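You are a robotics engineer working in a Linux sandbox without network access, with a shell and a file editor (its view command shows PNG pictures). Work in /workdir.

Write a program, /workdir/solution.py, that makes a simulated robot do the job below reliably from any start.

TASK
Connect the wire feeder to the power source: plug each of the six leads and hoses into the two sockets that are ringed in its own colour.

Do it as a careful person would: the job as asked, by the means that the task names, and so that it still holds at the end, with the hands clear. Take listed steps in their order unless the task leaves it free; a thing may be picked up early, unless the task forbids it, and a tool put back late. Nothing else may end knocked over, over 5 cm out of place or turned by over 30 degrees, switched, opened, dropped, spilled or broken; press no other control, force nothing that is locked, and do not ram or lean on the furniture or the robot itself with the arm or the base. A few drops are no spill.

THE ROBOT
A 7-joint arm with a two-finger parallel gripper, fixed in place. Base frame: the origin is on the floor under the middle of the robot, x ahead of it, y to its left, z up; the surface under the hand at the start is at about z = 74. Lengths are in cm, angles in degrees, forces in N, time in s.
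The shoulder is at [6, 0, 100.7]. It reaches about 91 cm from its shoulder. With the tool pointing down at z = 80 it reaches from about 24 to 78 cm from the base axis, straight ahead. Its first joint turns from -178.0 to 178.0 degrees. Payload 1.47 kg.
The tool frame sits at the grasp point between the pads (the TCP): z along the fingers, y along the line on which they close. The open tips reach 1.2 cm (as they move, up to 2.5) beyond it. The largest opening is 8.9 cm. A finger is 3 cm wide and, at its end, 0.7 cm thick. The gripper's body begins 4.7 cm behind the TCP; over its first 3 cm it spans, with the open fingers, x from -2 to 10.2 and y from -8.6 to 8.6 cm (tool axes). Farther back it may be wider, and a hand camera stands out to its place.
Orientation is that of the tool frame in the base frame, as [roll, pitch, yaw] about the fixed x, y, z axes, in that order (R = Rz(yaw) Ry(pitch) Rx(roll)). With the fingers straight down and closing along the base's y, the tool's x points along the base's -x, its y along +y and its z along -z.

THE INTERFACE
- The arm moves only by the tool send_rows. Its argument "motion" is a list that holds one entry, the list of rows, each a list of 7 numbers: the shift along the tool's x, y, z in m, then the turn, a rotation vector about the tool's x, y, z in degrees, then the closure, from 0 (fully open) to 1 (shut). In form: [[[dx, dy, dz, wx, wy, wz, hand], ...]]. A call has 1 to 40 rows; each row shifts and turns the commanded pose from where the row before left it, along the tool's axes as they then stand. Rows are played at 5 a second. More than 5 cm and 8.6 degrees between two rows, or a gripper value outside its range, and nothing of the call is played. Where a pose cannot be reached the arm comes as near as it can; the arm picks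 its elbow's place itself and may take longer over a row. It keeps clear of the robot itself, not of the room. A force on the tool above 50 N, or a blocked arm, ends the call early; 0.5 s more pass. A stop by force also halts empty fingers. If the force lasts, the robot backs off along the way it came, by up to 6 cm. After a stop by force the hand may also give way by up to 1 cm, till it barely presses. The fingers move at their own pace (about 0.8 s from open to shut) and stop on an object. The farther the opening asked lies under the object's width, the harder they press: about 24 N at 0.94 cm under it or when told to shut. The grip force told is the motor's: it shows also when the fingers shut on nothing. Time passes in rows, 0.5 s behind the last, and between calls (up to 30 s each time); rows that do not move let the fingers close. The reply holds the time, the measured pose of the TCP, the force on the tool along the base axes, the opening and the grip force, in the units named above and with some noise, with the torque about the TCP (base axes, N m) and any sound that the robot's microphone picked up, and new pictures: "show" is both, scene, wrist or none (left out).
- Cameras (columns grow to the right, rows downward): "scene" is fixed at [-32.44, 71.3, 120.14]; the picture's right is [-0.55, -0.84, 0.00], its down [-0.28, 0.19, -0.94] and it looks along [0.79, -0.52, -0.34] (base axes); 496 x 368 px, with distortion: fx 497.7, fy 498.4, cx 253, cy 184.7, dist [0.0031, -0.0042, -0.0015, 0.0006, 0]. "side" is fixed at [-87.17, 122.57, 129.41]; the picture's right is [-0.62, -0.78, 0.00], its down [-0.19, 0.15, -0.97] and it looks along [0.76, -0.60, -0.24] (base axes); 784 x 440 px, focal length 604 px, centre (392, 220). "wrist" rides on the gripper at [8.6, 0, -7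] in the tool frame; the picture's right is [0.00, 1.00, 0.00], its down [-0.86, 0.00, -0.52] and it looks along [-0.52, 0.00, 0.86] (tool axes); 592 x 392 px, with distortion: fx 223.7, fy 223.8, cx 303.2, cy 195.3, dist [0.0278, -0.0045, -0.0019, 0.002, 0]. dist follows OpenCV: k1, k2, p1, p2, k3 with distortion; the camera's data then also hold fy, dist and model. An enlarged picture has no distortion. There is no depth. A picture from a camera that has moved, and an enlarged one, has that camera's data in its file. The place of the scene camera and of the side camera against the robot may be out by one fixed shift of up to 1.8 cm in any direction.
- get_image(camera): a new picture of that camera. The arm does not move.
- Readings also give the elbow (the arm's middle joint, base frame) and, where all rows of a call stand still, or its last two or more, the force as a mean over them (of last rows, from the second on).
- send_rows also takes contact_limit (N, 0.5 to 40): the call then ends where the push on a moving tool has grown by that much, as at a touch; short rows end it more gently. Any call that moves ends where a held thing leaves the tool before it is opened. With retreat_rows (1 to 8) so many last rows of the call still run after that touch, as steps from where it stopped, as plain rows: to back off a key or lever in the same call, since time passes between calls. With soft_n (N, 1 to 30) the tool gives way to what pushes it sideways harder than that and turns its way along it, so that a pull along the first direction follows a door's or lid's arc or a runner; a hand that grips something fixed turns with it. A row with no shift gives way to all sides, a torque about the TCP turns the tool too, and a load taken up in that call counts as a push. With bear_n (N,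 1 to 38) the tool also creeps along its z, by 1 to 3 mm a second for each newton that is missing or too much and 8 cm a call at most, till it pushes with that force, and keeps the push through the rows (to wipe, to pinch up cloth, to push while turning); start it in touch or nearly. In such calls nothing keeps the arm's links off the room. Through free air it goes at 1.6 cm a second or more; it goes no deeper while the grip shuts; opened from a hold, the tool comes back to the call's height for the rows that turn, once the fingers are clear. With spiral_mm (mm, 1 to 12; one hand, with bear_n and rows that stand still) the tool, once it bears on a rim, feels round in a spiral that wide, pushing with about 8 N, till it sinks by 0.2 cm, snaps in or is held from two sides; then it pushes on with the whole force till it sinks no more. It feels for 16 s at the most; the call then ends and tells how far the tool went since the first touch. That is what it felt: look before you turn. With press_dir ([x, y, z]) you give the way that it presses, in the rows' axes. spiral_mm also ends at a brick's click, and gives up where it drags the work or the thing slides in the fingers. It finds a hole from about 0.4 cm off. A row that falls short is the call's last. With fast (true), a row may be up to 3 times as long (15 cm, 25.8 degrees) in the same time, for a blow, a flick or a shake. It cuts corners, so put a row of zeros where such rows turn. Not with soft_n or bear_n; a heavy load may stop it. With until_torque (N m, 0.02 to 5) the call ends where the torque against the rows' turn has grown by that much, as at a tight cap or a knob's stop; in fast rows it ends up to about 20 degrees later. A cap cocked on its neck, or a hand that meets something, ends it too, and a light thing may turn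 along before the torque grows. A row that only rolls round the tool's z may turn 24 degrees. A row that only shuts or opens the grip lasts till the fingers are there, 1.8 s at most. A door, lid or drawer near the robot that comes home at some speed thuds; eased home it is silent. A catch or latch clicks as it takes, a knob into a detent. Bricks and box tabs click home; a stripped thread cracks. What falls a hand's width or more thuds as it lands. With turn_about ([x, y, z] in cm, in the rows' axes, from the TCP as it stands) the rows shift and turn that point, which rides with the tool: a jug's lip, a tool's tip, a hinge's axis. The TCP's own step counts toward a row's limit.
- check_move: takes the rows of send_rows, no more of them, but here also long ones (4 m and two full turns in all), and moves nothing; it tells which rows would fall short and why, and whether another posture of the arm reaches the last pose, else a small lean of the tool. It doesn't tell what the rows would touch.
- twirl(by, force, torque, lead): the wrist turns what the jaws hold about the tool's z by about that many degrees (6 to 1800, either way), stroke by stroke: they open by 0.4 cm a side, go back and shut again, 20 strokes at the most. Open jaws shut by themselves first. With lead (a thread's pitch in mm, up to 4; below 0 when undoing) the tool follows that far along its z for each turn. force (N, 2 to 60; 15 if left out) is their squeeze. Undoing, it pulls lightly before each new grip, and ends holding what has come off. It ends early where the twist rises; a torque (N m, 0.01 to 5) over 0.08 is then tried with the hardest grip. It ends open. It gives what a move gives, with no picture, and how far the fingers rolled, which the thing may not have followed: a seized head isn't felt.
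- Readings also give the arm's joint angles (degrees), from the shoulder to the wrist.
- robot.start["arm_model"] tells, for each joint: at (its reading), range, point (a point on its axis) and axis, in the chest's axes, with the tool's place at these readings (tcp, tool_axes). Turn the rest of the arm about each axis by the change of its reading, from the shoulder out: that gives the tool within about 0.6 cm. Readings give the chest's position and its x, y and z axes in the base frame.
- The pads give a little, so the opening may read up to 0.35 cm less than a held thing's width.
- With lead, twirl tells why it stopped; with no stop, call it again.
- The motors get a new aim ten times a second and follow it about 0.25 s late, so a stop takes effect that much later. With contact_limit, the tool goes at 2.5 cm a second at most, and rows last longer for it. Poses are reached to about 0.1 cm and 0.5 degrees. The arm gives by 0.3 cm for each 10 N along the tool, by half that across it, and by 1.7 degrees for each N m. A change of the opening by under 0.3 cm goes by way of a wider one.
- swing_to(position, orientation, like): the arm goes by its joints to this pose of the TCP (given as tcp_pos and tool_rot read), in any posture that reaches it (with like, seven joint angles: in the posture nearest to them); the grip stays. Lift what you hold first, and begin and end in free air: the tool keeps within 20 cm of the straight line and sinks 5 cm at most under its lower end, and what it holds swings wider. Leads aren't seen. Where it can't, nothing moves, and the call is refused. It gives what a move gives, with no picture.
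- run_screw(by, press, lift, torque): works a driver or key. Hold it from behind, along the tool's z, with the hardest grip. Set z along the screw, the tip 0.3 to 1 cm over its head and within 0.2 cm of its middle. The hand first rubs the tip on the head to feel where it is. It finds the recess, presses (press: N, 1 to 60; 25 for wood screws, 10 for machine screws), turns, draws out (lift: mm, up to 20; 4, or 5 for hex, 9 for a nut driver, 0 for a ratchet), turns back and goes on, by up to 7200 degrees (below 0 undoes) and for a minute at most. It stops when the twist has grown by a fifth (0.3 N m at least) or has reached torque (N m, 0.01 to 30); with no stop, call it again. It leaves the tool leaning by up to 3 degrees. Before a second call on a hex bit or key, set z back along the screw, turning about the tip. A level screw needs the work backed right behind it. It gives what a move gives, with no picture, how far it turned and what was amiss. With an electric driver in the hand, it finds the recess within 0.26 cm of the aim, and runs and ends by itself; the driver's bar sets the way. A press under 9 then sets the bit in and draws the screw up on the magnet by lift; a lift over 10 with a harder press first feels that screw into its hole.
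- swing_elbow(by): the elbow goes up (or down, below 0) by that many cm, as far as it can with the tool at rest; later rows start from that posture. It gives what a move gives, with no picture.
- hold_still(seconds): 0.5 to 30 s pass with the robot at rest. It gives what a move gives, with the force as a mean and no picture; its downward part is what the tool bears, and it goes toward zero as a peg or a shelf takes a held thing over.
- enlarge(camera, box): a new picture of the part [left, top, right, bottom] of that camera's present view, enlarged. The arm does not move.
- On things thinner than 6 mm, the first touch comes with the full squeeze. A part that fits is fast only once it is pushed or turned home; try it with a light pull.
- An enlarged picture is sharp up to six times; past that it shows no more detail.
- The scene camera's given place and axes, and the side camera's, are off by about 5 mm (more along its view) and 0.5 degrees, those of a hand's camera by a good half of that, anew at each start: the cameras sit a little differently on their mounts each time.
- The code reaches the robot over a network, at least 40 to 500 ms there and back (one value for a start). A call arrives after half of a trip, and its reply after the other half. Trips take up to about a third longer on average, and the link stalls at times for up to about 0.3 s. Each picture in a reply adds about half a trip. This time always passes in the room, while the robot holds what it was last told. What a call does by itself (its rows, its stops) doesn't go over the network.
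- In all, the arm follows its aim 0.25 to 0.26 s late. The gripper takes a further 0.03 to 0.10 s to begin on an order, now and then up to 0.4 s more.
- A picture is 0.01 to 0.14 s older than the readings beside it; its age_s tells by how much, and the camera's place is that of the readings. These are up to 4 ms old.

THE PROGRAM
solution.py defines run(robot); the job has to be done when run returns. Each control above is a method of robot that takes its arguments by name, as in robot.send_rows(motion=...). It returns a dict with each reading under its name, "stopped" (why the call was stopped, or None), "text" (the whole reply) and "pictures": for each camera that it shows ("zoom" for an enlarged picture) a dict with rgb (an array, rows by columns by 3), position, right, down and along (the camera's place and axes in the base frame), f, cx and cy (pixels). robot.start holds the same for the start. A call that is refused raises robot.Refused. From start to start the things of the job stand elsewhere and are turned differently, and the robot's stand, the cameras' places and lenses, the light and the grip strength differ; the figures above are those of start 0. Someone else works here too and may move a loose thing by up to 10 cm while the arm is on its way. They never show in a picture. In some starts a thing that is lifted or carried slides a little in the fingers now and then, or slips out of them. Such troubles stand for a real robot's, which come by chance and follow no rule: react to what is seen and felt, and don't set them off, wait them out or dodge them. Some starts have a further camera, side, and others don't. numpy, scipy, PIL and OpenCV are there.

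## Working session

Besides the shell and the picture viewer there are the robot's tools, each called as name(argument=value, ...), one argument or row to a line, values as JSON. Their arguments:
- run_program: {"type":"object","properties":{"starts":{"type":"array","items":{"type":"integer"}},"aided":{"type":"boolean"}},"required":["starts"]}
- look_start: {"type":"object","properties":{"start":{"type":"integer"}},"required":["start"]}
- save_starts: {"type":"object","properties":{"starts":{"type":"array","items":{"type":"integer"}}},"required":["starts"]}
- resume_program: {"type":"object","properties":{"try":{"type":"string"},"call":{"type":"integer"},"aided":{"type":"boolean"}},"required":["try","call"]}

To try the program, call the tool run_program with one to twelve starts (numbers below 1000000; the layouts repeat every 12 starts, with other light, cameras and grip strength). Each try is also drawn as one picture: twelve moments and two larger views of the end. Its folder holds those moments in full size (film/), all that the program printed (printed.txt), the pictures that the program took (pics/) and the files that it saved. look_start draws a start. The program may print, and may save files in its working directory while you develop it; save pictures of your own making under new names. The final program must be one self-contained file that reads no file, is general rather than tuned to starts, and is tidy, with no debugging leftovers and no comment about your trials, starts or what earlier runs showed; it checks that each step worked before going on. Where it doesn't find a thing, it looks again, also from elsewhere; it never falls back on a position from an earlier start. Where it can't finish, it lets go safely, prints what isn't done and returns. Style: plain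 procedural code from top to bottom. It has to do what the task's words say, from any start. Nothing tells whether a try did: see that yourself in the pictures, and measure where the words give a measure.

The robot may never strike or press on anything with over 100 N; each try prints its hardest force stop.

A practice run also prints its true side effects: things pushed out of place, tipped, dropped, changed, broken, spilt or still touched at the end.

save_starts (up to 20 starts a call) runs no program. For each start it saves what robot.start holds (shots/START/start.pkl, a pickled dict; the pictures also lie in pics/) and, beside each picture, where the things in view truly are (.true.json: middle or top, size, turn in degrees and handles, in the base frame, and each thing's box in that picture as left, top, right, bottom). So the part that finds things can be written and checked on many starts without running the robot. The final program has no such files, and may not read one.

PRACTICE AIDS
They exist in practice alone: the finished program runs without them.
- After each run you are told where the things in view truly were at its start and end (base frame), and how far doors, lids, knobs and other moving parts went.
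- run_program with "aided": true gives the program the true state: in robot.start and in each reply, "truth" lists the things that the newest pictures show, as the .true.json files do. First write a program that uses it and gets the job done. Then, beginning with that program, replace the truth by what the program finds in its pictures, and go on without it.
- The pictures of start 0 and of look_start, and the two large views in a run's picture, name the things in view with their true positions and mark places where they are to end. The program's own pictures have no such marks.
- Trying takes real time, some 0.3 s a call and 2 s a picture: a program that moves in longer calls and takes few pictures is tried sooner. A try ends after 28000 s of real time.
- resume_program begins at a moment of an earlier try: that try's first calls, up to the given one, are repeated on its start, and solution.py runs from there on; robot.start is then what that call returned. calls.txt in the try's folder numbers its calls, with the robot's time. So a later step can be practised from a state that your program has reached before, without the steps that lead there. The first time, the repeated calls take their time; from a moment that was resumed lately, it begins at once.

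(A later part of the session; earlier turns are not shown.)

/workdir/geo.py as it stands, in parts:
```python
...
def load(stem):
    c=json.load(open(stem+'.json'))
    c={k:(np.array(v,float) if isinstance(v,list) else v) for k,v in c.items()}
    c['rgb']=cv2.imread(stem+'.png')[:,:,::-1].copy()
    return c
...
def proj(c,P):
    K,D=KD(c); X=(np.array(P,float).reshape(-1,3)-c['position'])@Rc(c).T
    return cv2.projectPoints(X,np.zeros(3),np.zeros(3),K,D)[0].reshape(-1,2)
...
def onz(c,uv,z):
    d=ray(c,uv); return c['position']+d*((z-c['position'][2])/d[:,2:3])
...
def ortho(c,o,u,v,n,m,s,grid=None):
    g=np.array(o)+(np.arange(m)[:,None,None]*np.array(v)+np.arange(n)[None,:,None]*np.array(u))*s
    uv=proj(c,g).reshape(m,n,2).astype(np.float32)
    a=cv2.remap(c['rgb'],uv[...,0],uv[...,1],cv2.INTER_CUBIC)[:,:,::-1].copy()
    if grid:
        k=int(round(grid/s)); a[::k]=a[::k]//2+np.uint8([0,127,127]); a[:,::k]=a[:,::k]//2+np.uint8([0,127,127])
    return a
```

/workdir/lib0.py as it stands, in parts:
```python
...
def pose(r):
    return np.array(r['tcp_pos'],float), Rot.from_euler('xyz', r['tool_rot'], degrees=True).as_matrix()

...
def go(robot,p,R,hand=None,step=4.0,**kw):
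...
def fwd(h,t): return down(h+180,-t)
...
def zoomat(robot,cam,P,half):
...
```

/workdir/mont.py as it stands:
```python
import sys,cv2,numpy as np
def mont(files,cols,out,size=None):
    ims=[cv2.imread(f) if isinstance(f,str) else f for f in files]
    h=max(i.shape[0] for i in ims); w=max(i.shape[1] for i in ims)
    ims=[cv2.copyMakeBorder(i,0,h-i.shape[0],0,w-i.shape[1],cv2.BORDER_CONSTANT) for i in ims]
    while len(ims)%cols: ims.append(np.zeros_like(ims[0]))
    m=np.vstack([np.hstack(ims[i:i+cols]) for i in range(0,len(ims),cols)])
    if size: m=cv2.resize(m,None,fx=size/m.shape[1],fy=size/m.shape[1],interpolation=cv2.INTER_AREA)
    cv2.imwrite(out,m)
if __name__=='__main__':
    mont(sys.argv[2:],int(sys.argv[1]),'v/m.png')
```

```bash
cd /workdir; head -9 runs/004_start0/printed.txt | cut -c1-220; python3 -c "
from mont import *
import glob
f=sorted(x for x in glob.glob('runs/004_start0/pics/*.png') if '000_' not in x); print([x[-14:] for x in f])
mont(f,4,'v/m.png',1900)"
```

```text
swing [34.96, 35.05, 94.99] [179.9, 0.1, 151.8] F [0.8, 0.2, -0.6] T [0.03, 0.0, 0.0] w 8.88 0.1 None q [50.2, -1.8, 0.3, 122.0, -0.1, 59.8, -101.3] t 2.0
grip [35.04, 34.97, 94.95] [179.9, 0.1, 151.9] F [0.6, 0.2, 0.2] T [0.01, 0.01, -0.02] w 3.01 0.0 None q [50.2, -1.9, 0.1, 122.1, 0.0, 59.6, -101.5] t 3.4
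go [35. 35. 95.] -> [34.98, 35.02, 95.01] [179.9, 0.2, 62.0] F [0.2, -0.6, -0.4] w 3.01 None q [47.3, -1.7, 3.1, 121.7, 0.0, 60.1, -11.6] t 6.5
grip [35.0, 35.01, 95.01] [179.9, 0.2, 62.1] F [0.0, 0.6, 0.3] T [0.0, 0.01, 0.01] w 7.04 0.1 None q [47.3, -1.7, 3.0, 121.7, 0.0, 60.1, -11.7] t 7.9
grip [35.0, 35.01, 95.01] [179.9, 0.2, 62.1] F [0.2, -0.3, -0.2] T [-0.02, 0.02, -0.01] w 5.34 0.0 None q [47.3, -1.7, 3.0, 121.7, 0.0, 60.1, -11.7] t 8.9
grip [35.0, 35.01, 95.01] [179.9, 0.2, 62.1] F [0.0, -0.1, -0.6] T [0.0, 0.02, 0.01] w 3.55 0.1 None q [47.3, -1.7, 3.0, 121.7, 0.0, 60.1, -11.7] t 9.9
grip [35.0, 35.01, 95.01] [179.9, 0.2, 62.1] F [0.1, -0.5, -0.2] T [0.02, 0.02, -0.02] w 2.65 0.1 None q [47.3, -1.7, 3.0, 121.7, 0.0, 60.1, -11.7] t 10.8
grip [35.0, 35.01, 95.01] [179.9, 0.2, 62.1] F [0.5, 0.0, -0.1] T [0.04, 0.0, -0.01] w 1.74 0.1 None q [47.3, -1.7, 3.0, 121.7, 0.0, 60.1, -11.7] t 11.8
grip [35.0, 35.01, 95.01] [179.9, 0.2, 62.1] F [0.5, -0.7, -0.5] T [0.02, -0.02, 0.02] w 0.91 0.1 None q [47.3, -1.7, 3.0, 121.7, 0.0, 60.1, -11.7] t 12.8
['s/003_zoom.png', 's/006_zoom.png', '/016_wrist.png', 's/017_zoom.png', '/018_wrist.png', 's/022_zoom.png', 's/024_zoom.png', 's/025_zoom.png', '/026_wrist.png', 's/028_zoom.png', 's/029_zoom.png', '/030_scene.png', '/030_wrist.png', 's/031_zoom.png']
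```

View /workdir/v/m.png

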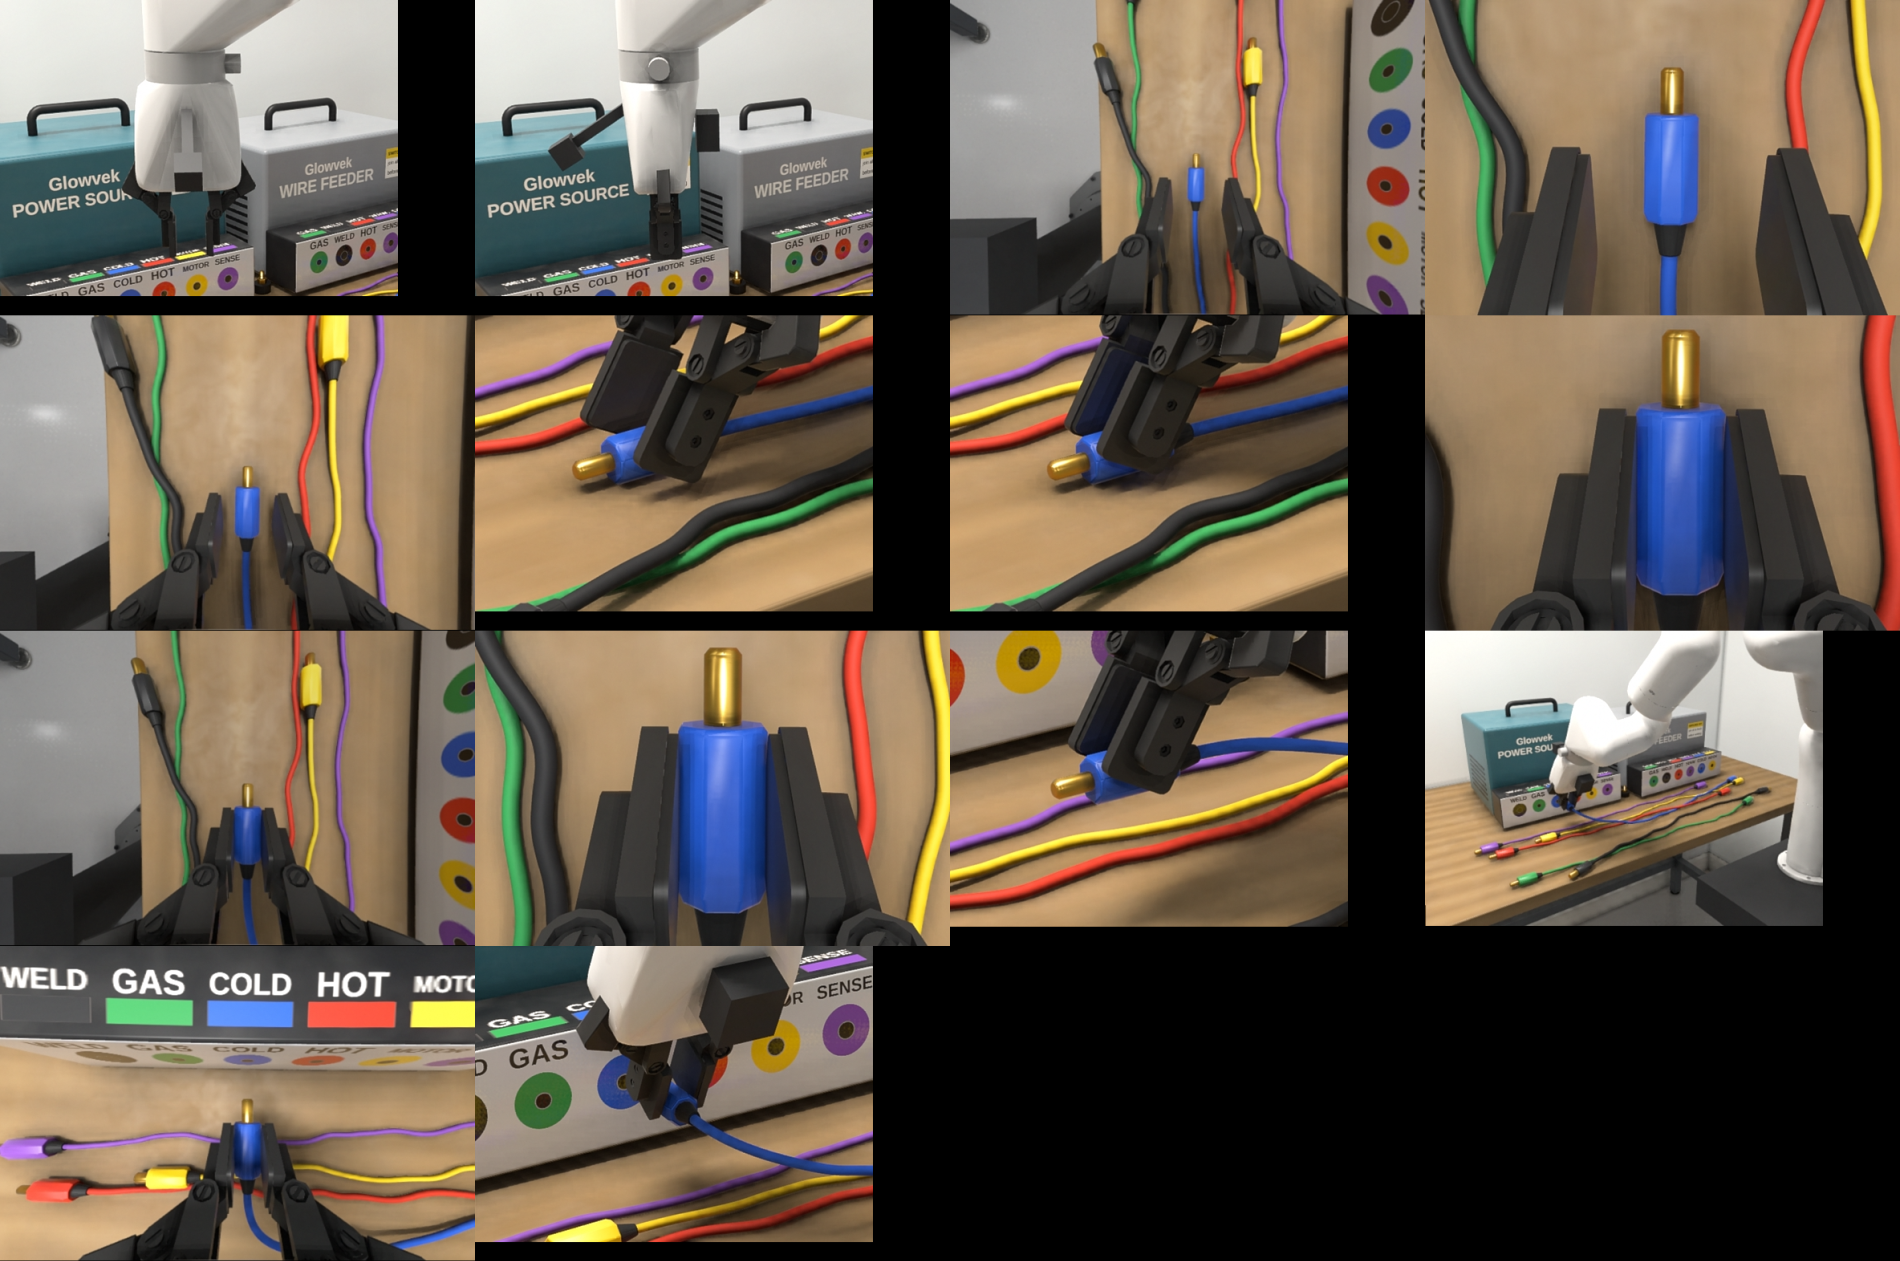

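```bash
cd /workdir; python3 -c "
from geo import *
L=lambda n: load('runs/004_start0/pics/'+n)
a,b=L('003_zoom'),L('006_zoom')
az=np.radians(-28); r=np.array([np.sin(az),-np.cos(az),0])
P=np.array([35,35,95.])
A=ortho(a,P-r*12+[0,0,20],r,[0,0,-1],600,625,0.04,2)
B=ortho(b,P-r*12+[0,0,20],r,[0,0,-1],600,625,0.04,2)
z=L('017_zoom')
u=np.array([np.cos(np.radians(89)),np.sin(np.radians(89)),0]); v=np.array([u[1],-u[0],0])
C=ortho(z,np.array([40.2,27.8,74.9])+u*4-v*2,v,-u,312,625,1/78.125,1)
cv2.imwrite('v/m.png',np.hstack([A,B,C]))
"
```

```text
(no output)
```

View /workdir/v/m.png

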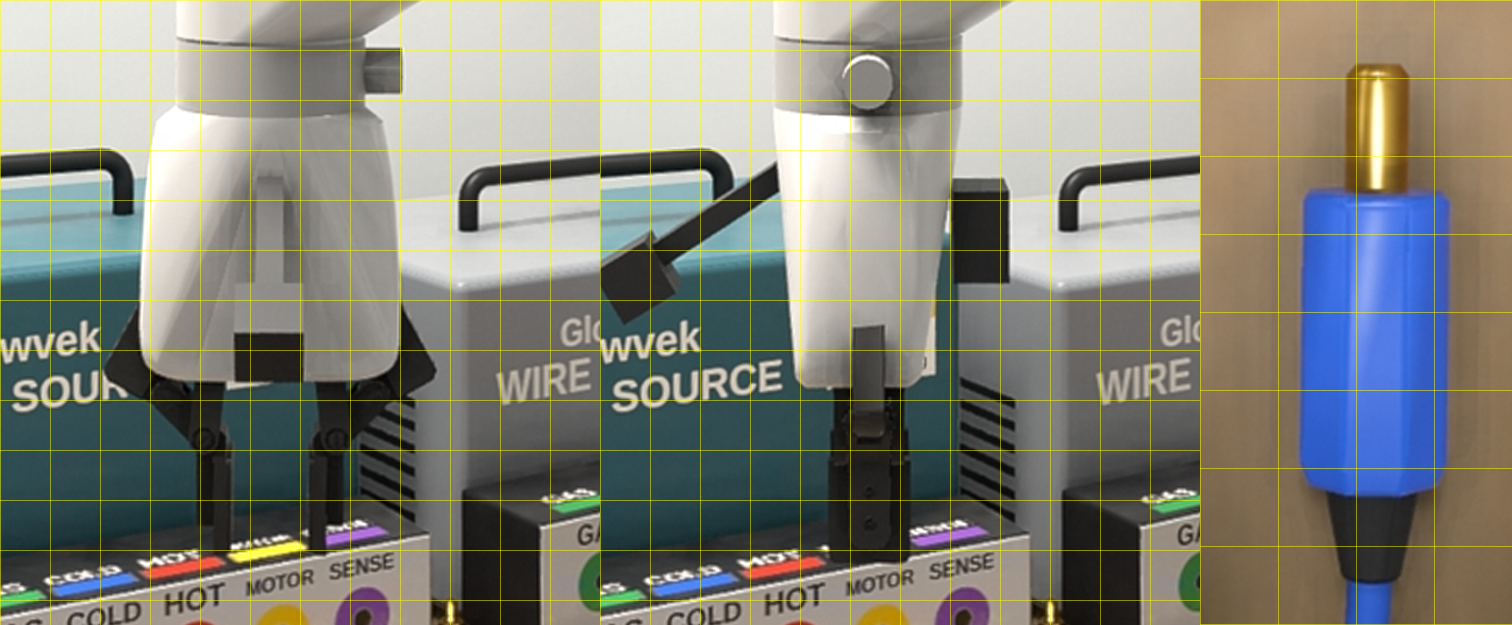

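```bash
cd /workdir; cat lib0.py > solution.py; cat >> solution.py <<'EOF'
def step(robot,d,n=1,**kw):
    p,R=pose(A.r); d=R.T@np.array(d)/100/n
    A.r=robot.send_rows(motion=[[[*map(float,d),0,0,0,A.hand]]*n],**kw); r=A.r
    print('step',r['tcp_pos'],r['tool_rot'],'F',r['wrist_force'],'T',r['torque'],r['stopped'],[l for l in r['text'].split('\n') if 'sound' in l or 'hear' in l or 'click' in l])
def run(robot):
    A.r=robot.start; A.hand=1.0
    R=fwd(0,30)
    go(robot,[52,32.8,81.36],R); go(robot,[52,32.8,81.36],R)
    zoomat(robot,'scene',[56,32.8,79],25)
    for i in range(18):
        step(robot,[0.2,0,0])
        if A.r['wrist_force'][0]<-22: break
    print(A.r['text'])
    zoomat(robot,'scene',[56,32.8,79],25)
    zoomat(robot,'wrist',[56,32.8,79],60)
    for i in range(14): step(robot,[-0.2,0,0])
    zoomat(robot,'scene',[56,32.8,79],25)
EOF
```

```text
(no output)
```

resume_program(
  try="runs/004_start0",
  call=27,
)

```text
start 0: the program crashed; ended at 28 s after 2 calls; force stops 0; side effects: link blue lead source is still touched; picture: runs/005_start0/film.png
truly, at the start (base frame, cm): black weld lead middle [37.1, 7.2, 74.5]; black plug middle [30.6, 39.7, 75.0], turned 16.0 degrees; black plug middle [38.5, -25.9, 74.9], turned -3.0 degrees; green gas hose middle [33.6, 17.1, 74.4]; green plug middle [33.3, 50.3, 74.9], turned 0.0 degrees; green plug middle [35.6, -15.8, 74.9], turned 14.0 degrees; blue water hose middle [45.8, -4.5, 74.5]; blue plug middle [40.2, 27.8, 74.9], turned -1.0 degrees; blue plug middle [52.7, -36.7, 74.9], turned 9.0 degrees; red water hose middle [44.1, 17.7, 74.5]; red plug middle [45.4, 50.9, 74.9], turned -1.0 degrees; red plug middle [44.2, -15.3, 74.9], turned 9.0 degrees; yellow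 motor lead middle [47.5, 7.3, 74.4]; yellow plug middle [46.6, 40.2, 74.9], turned 1.0 degrees; yellow plug middle [48.0, -25.6, 74.9], turned 5.0 degrees; purple sensor lead middle [50.7, 19.9, 74.4]
truly, at the end (base frame, cm): black weld lead middle [37.1, 7.2, 74.5]; black plug middle [30.6, 39.7, 75.0], turned 16.0 degrees; black plug middle [38.5, -25.9, 74.9], turned -3.0 degrees; green gas hose middle [33.6, 17.1, 74.4]; green plug middle [33.3, 50.3, 74.9], turned 0.0 degrees; green plug middle [35.6, -15.8, 74.9], turned 14.0 degrees; blue water hose middle [45.1, 6.7, 75.4]; blue plug middle [52.9, 32.7, 79.1], turned -90.0 degrees; blue plug middle [50.5, -25.6, 74.9], turned 12.0 degrees; red water hose middle [44.5, 17.7, 74.5]; red plug middle [45.4, 50.9, 74.9], turned -1.0 degrees; red plug middle [44.2, -15.5, 74.9], turned 4.0 degrees; yellow motor lead middle [47.5, 7.3, 74.4]; yellow plug middle [46.6, 40.2, 74.9], turned 1.0 degrees; yellow plug middle [48.0, -25.6, 74.9], turned 5.0 degrees; purple sensor lead middle [50.7, 19.9, 74.4]
go [52.   32.8  81.36] -> [52.02, 32.78, 81.26] [-179.9, -29.9, 0.0] F [0.3, -0.7, -0.2] w 1.78 None q [101.1, 45.0, -59.4, 123.5, 50.7, 16.6, 9.7] t 27.6
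go [52.   32.8  81.36] -> [52.07, 32.72, 81.4] [-179.9, -29.9, 0.0] F [1.0, 0.0, -1.3] w 1.78 None q [101.3, 44.8, -59.7, 123.6, 50.5, 16.7, 9.8] t 28.4
Traceback (most recent call last):
  File "solution.py", line 53, in run
    zoomat(robot,'scene',[56,32.8,79],25)
    ~~~~~~^^^^^^^^^^^^^^^^^^^^^^^^^^^^^^^
  File "solution.py", line 38, in zoomat
    c=robot.start['pictures'][cam] if cam!='wrist' else None
      ~~~~~~~~~~~~~~~~~~~~~~~^^^^^
KeyError: 'scene'
```

```bash
cd /workdir; sed -i "s|c=robot.start\['pictures'\]\[cam\] if cam!='wrist' else None|c=(robot.start['pictures'].get(cam) or A.__dict__.get('sc') or robot.get_image(camera=cam)['pictures'][cam]) if cam!='wrist' else None\n    if c is not None: A.sc=c|" lib0.py; python3 - <<'EOF'
s=open('/workdir/solution.py').read()
open('/workdir/solution.py','w').write(open('/workdir/lib0.py').read()+s[s.index('def step('):])
EOF
```

```text
(no output)
```

resume_program(
  try="runs/004_start0",
  call=27,
)

```text
start 0: the program ran to its end; ended at 55 s after 39 calls; force stops 0; side effects: link blue lead source is still touched; picture: runs/006_start0/film.png
truly, at the start (base frame, cm): black weld lead middle [37.1, 7.2, 74.5]; black plug middle [30.6, 39.7, 75.0], turned 16.0 degrees; black plug middle [38.5, -25.9, 74.9], turned -3.0 degrees; green gas hose middle [33.6, 17.1, 74.4]; green plug middle [33.3, 50.3, 74.9], turned 0.0 degrees; green plug middle [35.6, -15.8, 74.9], turned 14.0 degrees; blue water hose middle [45.8, -4.5, 74.5]; blue plug middle [40.2, 27.8, 74.9], turned -1.0 degrees; blue plug middle [52.7, -36.7, 74.9], turned 9.0 degrees; red water hose middle [44.1, 17.7, 74.5]; red plug middle [45.4, 50.9, 74.9], turned -1.0 degrees; red plug middle [44.2, -15.3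, 74.9], turned 9.0 degrees; yellow motor lead middle [47.5, 7.3, 74.4]; yellow plug middle [46.6, 40.2, 74.9], turned 1.0 degrees; yellow plug middle [48.0, -25.6, 74.9], turned 5.0 degrees; purple sensor lead middle [50.7, 19.9, 74.4]
truly, at the end (base frame, cm): black weld lead middle [37.1, 7.2, 74.5]; black plug middle [30.6, 39.7, 75.0], turned 16.0 degrees; black plug middle [38.5, -25.9, 74.9], turned -3.0 degrees; green gas hose middle [33.6, 17.1, 74.4]; green plug middle [33.3, 50.3, 74.9], turned 0.0 degrees; green plug middle [35.6, -15.8, 74.9], turned 14.0 degrees; blue water hose middle [45.3, 7.0, 75.6]; blue plug middle [53.7, 32.8, 79.0], turned -89.0 degrees; blue plug middle [50.4, -25.3, 74.9], turned 13.0 degrees; red water hose middle [44.6, 17.7, 74.5]; red plug middle [45.4, 50.9, 74.9], turned -1.0 degrees; red plug middle [44.2, -15.5, 74.9], turned 4.0 degrees; yellow motor lead middle [47.5, 7.3, 74.4]; yellow plug middle [46.6, 40.2, 74.9], turned 1.0 degrees; yellow plug middle [48.0, -25.6, 74.9], turned 5.0 degrees; purple sensor lead middle [50.7, 19.9, 74.4]
 []
step [53.91, 32.87, 81.09] [179.6, -29.4, 0.5] F [-7.7, 0.0, -1.8] T [-0.05, 0.19, 0.0] None []
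step [53.99, 32.85, 81.12] [179.5, -29.3, 0.5] F [-8.7, -0.9, -0.8] T [-0.03, 0.25, 0.0] None []
step [54.06, 32.87, 81.13] [179.5, -29.1, 0.5] F [-12.3, -1.8, 0.0] T [-0.03, 0.29, -0.02] None []
step [54.35, 32.84, 81.12] [179.5, -29.2, 0.4] F [-9.5, -0.7, -0.5] T [-0.05, 0.25, -0.04] None ['heard: snap']
step [54.37, 32.85, 81.13] [179.5, -29.1, 0.3] F [-16.6, -3.1, 0.3] T [-0.07, 0.23, -0.15] None []
step [54.38, 32.86, 81.13] [179.4, -29.0, 0.2] F [-20.1, -4.6, 3.0] T [0.0, 0.22, -0.19] None []
step [54.38, 32.86, 81.13] [179.4, -28.9, 0.3] F [-23.4, -3.8, 3.9] T [-0.06, 0.29, -0.24] None []
clock: 42.5
tcp_pos: [54.38, 32.86, 81.13]
tool_rot: [179.4, -28.9, 0.3]
wrist_force: [-23.4, -3.8, 3.9]
torque: [-0.06, 0.29, -0.24]
width: 1.78
finger_force: 24.3
joint angles: [95.9, 46.7, -57.8, 118.6, 49.2, 19.3, 9.4]
elbow: [7.88, 23.72, 118.75]
joints allow a turn about the tool's z of: [180.0, -260.0]
chest position: [-0.06, -0.01, 100.71]
chest axes: [[1.0, 0.0, 0.0006], [0.0, 1.0, 0.0001], [-0.0006, -0.0001, 1.0]]
step [54.38, 32.86, 81.13] [179.4, -29.0, 0.3] F [-18.5, -2.8, 1.6] T [0.0, 0.21, -0.18] None []
step [54.37, 32.86, 81.12] [179.4, -29.2, 0.3] F [-15.4, -1.9, 1.7] T [-0.16, 0.27, -0.18] None []
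step [54.37, 32.86, 81.11] [179.5, -29.3, 0.3] F [-10.1, -0.6, -1.1] T [-0.06, 0.17, -0.14] None []
step [54.36, 32.85, 81.11] [179.5, -29.5, 0.3] F [-5.8, 0.7, -4.2] T [-0.05, 0.16, -0.06] None []
step [54.35, 32.84, 81.1] [179.6, -29.6, 0.3] F [-2.6, 1.4, -5.5] T [-0.01, 0.17, -0.01] None []
step [54.33, 32.81, 81.22] [179.8, -29.8, 0.4] F [1.4, 3.2, -8.6] T [0.04, 0.15, 0.07] None []
step [54.31, 32.8, 81.25] [179.9, -30.2, 0.3] F [6.3, 3.8, -8.5] T [0.04, 0.05, 0.1] None []
step [54.3, 32.81, 81.29] [-180.0, -30.4, 0.3] F [9.4, 4.0, -9.6] T [0.11, -0.07, 0.14] None []
step [54.26, 32.81, 81.33] [180.0, -30.8, 0.1] F [13.4, 4.1, -9.8] T [0.11, -0.14, 0.12] None []
step [54.23, 32.79, 81.35] [-179.9, -30.9, 0.0] F [14.1, 4.7, -9.4] T [0.12, -0.21, 0.12] None []
step [54.15, 32.78, 81.4] [-179.9, -31.1, 0.0] F [15.9, 4.7, -10.7] T [0.11, -0.32, 0.08] None []
step [54.04, 32.8, 81.4] [-179.9, -31.2, -0.1] F [19.1, 4.6, -11.4] T [0.12, -0.35, 0.07] None []
step [52.92, 32.79, 81.34] [179.7, -30.1, 0.3] F [0.6, -0.4, -1.2] T [0.03, 0.02, 0.01] None ['heard: pop']
step [52.77, 32.77, 81.44] [179.7, -30.1, 0.3] F [0.3, -0.1, -0.4] T [0.0, 0.02, 0.07] None []
```

```bash
cd /workdir; head -14 runs/006_start0/printed.txt | cut -c1-200; python3 -c "
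from mont import *
import glob
f=sorted(x for x in glob.glob('runs/006_start0/pics/*zoom.png') if '000_' not in x); print([x[-14:] for x in f])
mont(f[-4:],4,'v/m.png',1900)"
```

```text
go [52.   32.8  81.36] -> [52.02, 32.78, 81.26] [-179.9, -29.9, 0.0] F [0.3, -0.7, -0.2] w 1.78 None q [101.1, 45.0, -59.4, 123.5, 50.7, 16.6, 9.7] t 27.6
go [52.   32.8  81.36] -> [52.07, 32.72, 81.4] [-179.9, -29.9, 0.0] F [1.0, 0.0, -1.3] w 1.78 None q [101.3, 44.8, -59.7, 123.6, 50.5, 16.7, 9.8] t 28.4
step [52.2, 32.75, 81.39] [-179.9, -29.9, 0.0] F [0.2, 0.1, -0.4] T [-0.01, 0.01, 0.04] None []
step [52.44, 32.71, 81.5] [-179.9, -29.9, 0.0] F [-0.2, -1.0, -0.1] T [0.0, -0.02, 0.01] None []
step [52.57, 32.75, 81.46] [-179.9, -29.9, 0.0] F [-0.5, -0.1, -0.9] T [-0.02, -0.01, 0.01] None []
step [52.78, 32.75, 81.46] [-179.9, -29.9, 0.0] F [0.0, -0.3, 0.0] T [-0.02, -0.02, 0.07] None []
step [52.86, 32.78, 81.42] [-179.9, -29.8, 0.0] F [-1.9, -1.0, 0.2] T [-0.03, 0.06, 0.02] None []
step [52.87, 32.8, 81.4] [180.0, -29.7, 0.1] F [-4.9, -0.5, 1.0] T [-0.03, 0.05, 0.01] None []
step [52.88, 32.81, 81.39] [179.6, -29.6, 0.4] F [-9.2, -1.2, 0.6] T [-0.03, 0.17, -0.01] None []
step [52.91, 32.86, 81.34] [179.5, -29.4, 0.5] F [-13.4, -2.3, 1.2] T [-0.01, 0.14, -0.05] None []
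step [53.42, 32.86, 81.09] [179.6, -29.4, 0.4] F [-4.7, -0.1, -4.1] T [-0.01, 0.21, 0.04] None []
step [53.66, 32.85, 81.1] [179.6, -29.5, 0.5] F [-4.2, 0.0, -2.9] T [0.01, 0.16, 0.01] None []
step [53.83, 32.84, 81.1] [179.6, -29.5, 0.4] F [-5.0, -0.2, -4.8] T [0.01, 0.18, 0.01] None []
step [53.91, 32.87, 81.09] [179.6, -29.4, 0.5] F [-7.7, 0.0, -1.8] T [-0.05, 0.19, 0.0] None []
['s/033_zoom.png', 's/037_zoom.png', 's/058_zoom.png', 's/059_zoom.png', 's/076_zoom.png']
```

View /workdir/v/m.png

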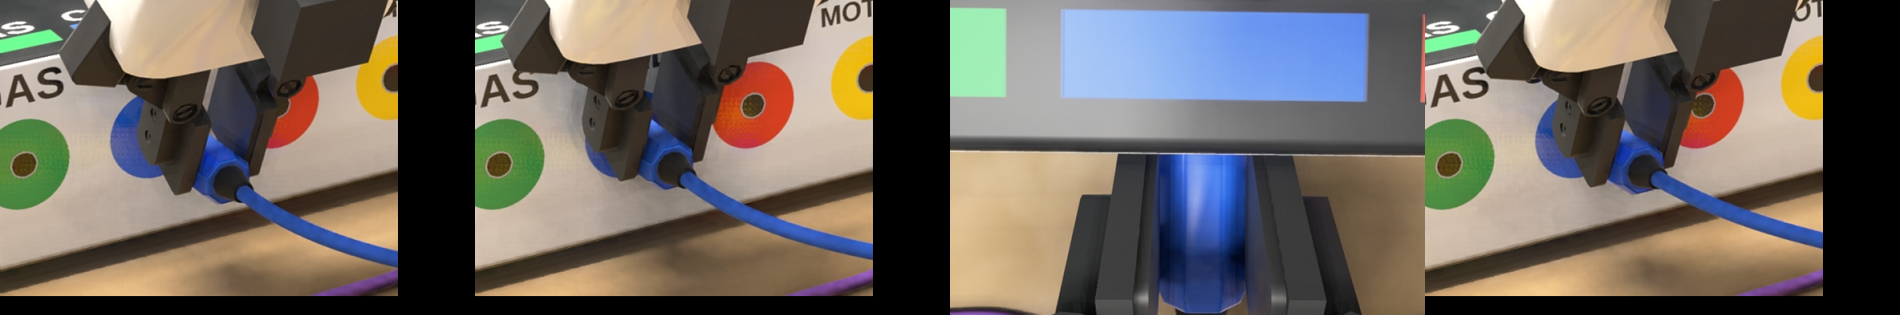

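save_starts(
  starts=[12,13,14,15,16,17,18,19,20,21,22,23,25,37,27,39,33,45,30,42],
)

```text
shots/12: start.pkl, pics/000_scene.true.json, pics/000_wrist.true.json, pics/000_side.true.json
shots/13: start.pkl, pics/000_scene.true.json, pics/000_wrist.true.json, pics/000_side.true.json
shots/14: start.pkl, pics/000_scene.true.json, pics/000_wrist.true.json, pics/000_side.true.json
shots/15: start.pkl, pics/000_scene.true.json, pics/000_wrist.true.json, pics/000_side.true.json
shots/16: start.pkl, pics/000_scene.true.json, pics/000_wrist.true.json, pics/000_side.true.json
shots/17: start.pkl, pics/000_scene.true.json, pics/000_wrist.true.json, pics/000_side.true.json
shots/18: start.pkl, pics/000_scene.true.json, pics/000_wrist.true.json, pics/000_side.true.json
shots/19: start.pkl, pics/000_scene.true.json, pics/000_wrist.true.json, pics/000_side.true.json
shots/20: start.pkl, pics/000_scene.true.json, pics/000_wrist.true.json, pics/000_side.true.json
shots/21: start.pkl, pics/000_scene.true.json, pics/000_wrist.true.json, pics/000_side.true.json
shots/22: start.pkl, pics/000_scene.true.json, pics/000_wrist.true.json, pics/000_side.true.json
shots/23: start.pkl, pics/000_scene.true.json, pics/000_wrist.true.json, pics/000_side.true.json
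shots/25: start.pkl, pics/000_scene.true.json, pics/000_wrist.true.json, pics/000_side.true.json
shots/37: start.pkl, pics/000_scene.true.json, pics/000_wrist.true.json, pics/000_side.true.json
shots/27: start.pkl, pics/000_scene.true.json, pics/000_wrist.true.json, pics/000_side.true.json
shots/39: start.pkl, pics/000_scene.true.json, pics/000_wrist.true.json, pics/000_side.true.json
shots/33: start.pkl, pics/000_scene.true.json, pics/000_wrist.true.json, pics/000_side.true.json
shots/45: start.pkl, pics/000_scene.true.json, pics/000_wrist.true.json, pics/000_side.true.json
shots/30: start.pkl, pics/000_scene.true.json, pics/000_wrist.true.json, pics/000_side.true.json
shots/42: start.pkl, pics/000_scene.true.json, pics/000_wrist.true.json, pics/000_side.true.json
```

```bash
cd /workdir; python3 -c "
import json,pickle,glob
for i in sorted([int(x.split('/')[1]) for x in glob.glob('shots/*')],key=lambda i:(i%12,i)):
  s=pickle.load(open(f'shots/{i}/start.pkl','rb'))
  seen={}
  for c in s['pictures']:
    for t in json.load(open(f'shots/{i}/pics/000_{c}.true.json'))['things']:
      if 'plug' in t['name']: seen[(t['name'][:3],tuple(t['centre']))]=t
  if i%12 in (0,1,3,9): print(i,len(s['pictures']),s['tcp_pos'],' '.join('%s%d,%d'%(k[0][0]+k[0][2],k[1][0],k[1][1]) for k in sorted(seen)))
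from mont import *
mont([f'shots/{i}/pics/000_wrist.png' for i in range(12,24)],4,'v/m.png',1600)
"
```

```text
0 3 [45.77, 6.82, 106.23] ba30,39 ba38,-25 bu40,27 bu52,-36 ge33,50 ge35,-15 rd44,-15 rd45,50 yl46,40 yl48,-25
12 3 [40.84, 21.78, 102.79] ba30,39 ba38,-25 bu40,27 bu52,-36 ge33,50 ge35,-15 rd44,-15 rd45,50 yl46,40 yl48,-25
1 3 [43.4, 3.63, 101.58] ba22,48 ba62,-4 bu17,45 bu66,0 ge2,48 ge29,68 rd12,59 rd58,12 yl23,51 yl74,8
13 3 [5.24, 42.74, 102.13] ba22,48 ba62,-4 bu17,45 bu66,0 ge2,48 ge29,68 rd12,59 rd58,12 yl23,51 yl74,8
25 3 [32.1, 37.68, 99.79] ba22,48 ba62,-4 bu17,45 bu66,0 ge2,48 ge29,68 rd12,59 rd58,12 yl23,51 yl74,8
37 3 [13.11, 44.89, 99.57] ba22,48 ba62,-4 bu17,45 bu66,0 ge2,48 ge29,68 rd12,59 rd58,12 yl23,51 yl74,8
3 3 [39.12, 1.94, 105.59] ba37,-26 ba38,40 bu46,-37 bu47,29 ge41,-19 ge44,46 rd59,-10 rd65,55 yl52,-24 yl53,42
15 3 [35.74, 13.42, 105.0] ba37,-26 ba38,40 bu46,-37 bu47,29 ge41,-19 ge44,46 rd59,-10 rd65,55 yl52,-24 yl53,42
27 3 [42.73, -23.82, 107.03] ba37,-26 ba38,40 bu46,-37 bu47,29 ge41,-19 ge44,46 rd59,-10 rd65,55 yl52,-24 yl53,42
39 3 [45.37, 28.16, 101.36] ba37,-26 ba38,40 bu46,-37 bu47,29 ge41,-19 ge44,46 rd59,-10 rd65,55 yl52,-24 yl53,42
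9 3 [38.53, 26.97, 105.41] ba39,-51 ba39,15 bu46,-50 bu60,-28 ge42,-38 ge44,27 rd51,30 rd60,-34 yl44,-25 yl52,-45
21 3 [44.87, -3.0, 101.13] ba39,-51 ba39,15 bu46,-50 bu60,-28 ge42,-38 ge44,27 rd51,30 rd60,-34 yl44,-25 yl52,-45
33 3 [38.68, 30.92, 101.11] ba39,-51 ba39,15 bu46,-50 bu60,-28 ge42,-38 ge44,27 rd51,30 rd60,-34 yl44,-25 yl52,-45
45 3 [37.38, 11.64, 106.82] ba39,-51 ba39,15 bu46,-50 bu60,-28 ge42,-38 ge44,27 rd51,30 rd60,-34 yl44,-25 yl52,-45
```

View /workdir/v/m.png

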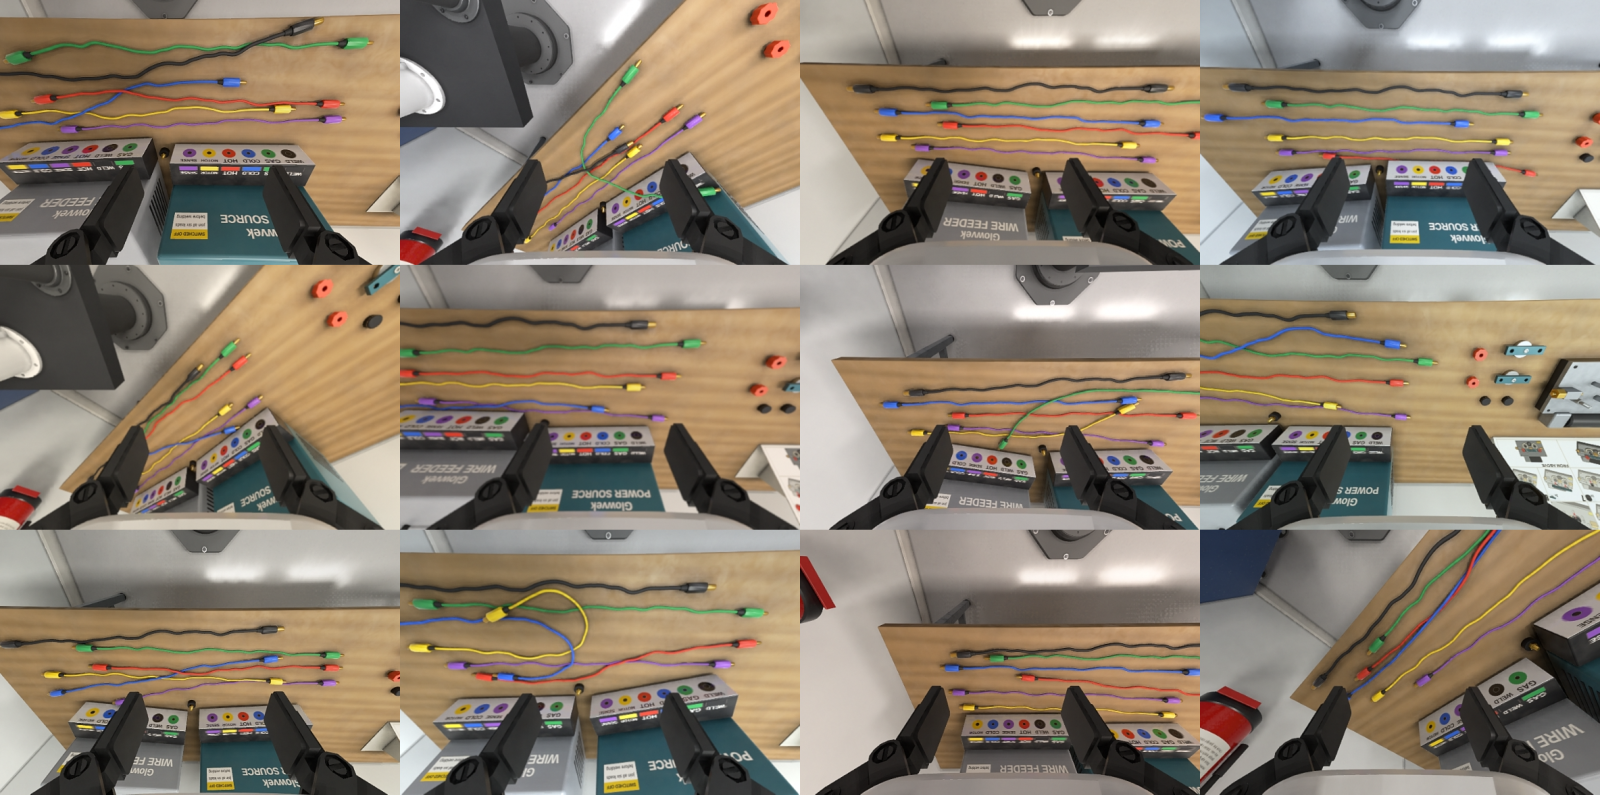

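```bash
cd /workdir
python3 -c "
from geo import *
import glob,collections
S=collections.defaultdict(list)
for d in sorted(glob.glob('shots/*')):
  c=load(d+'/pics/000_wrist'); hsv=cv2.cvtColor(c['rgb'].astype(np.float32)/255,cv2.COLOR_RGB2HSV)
  T=json.load(open(d+'/pics/000_wrist.true.json'))['things']; W=[]
  for t in T:
    if 'plug' in t['name']:
      u,v=proj(c,np.array(t['centre'])+[0,0,.3])[0]
      if 5<u<585 and 5<v<230:
        S[t['name']].append(np.median(hsv[int(v)-1:int(v)+2,int(u)-1:int(u)+2].reshape(-1,3),0))
    else:
      u,v=proj(c,np.array(t['centre']))[0]
      if 25<u<565 and 25<v<210: W.append(np.median(hsv[int(v)-20:int(v)+20,int(u)-20:int(u)+20].reshape(-1,3),0))
  if W: S['wood'].append(np.median(W,0))
for k,v in S.items():
  v=np.array(v); print(k,len(v)); print(np.round(np.percentile(v,[0,10,50,90,100],axis=0).T,2))
s=load('shots/0/pics/000_side'); print('pole',onz(s,[(550,325)],74), 'base',onz(s,[(512,290)],74))
s=load('shots/1/pics/000_scene'); print('pole',onz(s,[(824-496,75)],74), 'base',onz(s,[(750-496,68)],74))
s=load('shots/3/pics/000_scene'); print('pole',onz(s,[(357,458-368)],74), 'base',onz(s,[(298,468-368)],74))
"
```

```text
black plug 41
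[[0.00e+00 8.57e+00 4.00e+01 2.16e+02 2.40e+02]
 [1.00e-02 2.00e-02 6.00e-02 1.20e-01 1.60e-01]
 [1.50e-01 2.00e-01 3.10e-01 4.60e-01 4.80e-01]]
green plug 36
[[124.41 128.42 133.02 138.15 142.94]
 [  0.34   0.45   0.54   0.59   0.64]
 [  0.48   0.54   0.68   0.82   0.86]]
blue plug 36
[[220.35 221.11 222.41 223.68 229.85]
 [  0.35   0.55   0.66   0.72   0.79]
 [  0.64   0.76   0.87   0.99   1.  ]]
red plug 42
[[ 4.55  5.5   6.44  7.29 34.29]
 [ 0.27  0.6   0.68  0.79  0.8 ]
 [ 0.33  0.74  0.9   1.    1.  ]]
yellow plug 38
[[47.61 48.72 52.24 59.73 60.51]
 [ 0.4   0.52  0.66  0.84  0.88]
 [ 0.76  0.85  0.94  1.    1.  ]]
wood 29
[[29.14 30.83 33.46 35.73 37.02]
 [ 0.28  0.36  0.41  0.45  0.51]
 [ 0.45  0.55  0.63  0.7   0.74]]
pole [[-9.44243522 15.51293076 74.        ]] base [[11.00445219  4.7247541  74.        ]]
pole [[-9.45250581 17.6883291  74.        ]] base [[ 6.57442968  0.52732067 74.        ]]
pole [[-9.99784363 17.8398952  74.        ]] base [[ 4.78693723  1.1619533  74.        ]]
```

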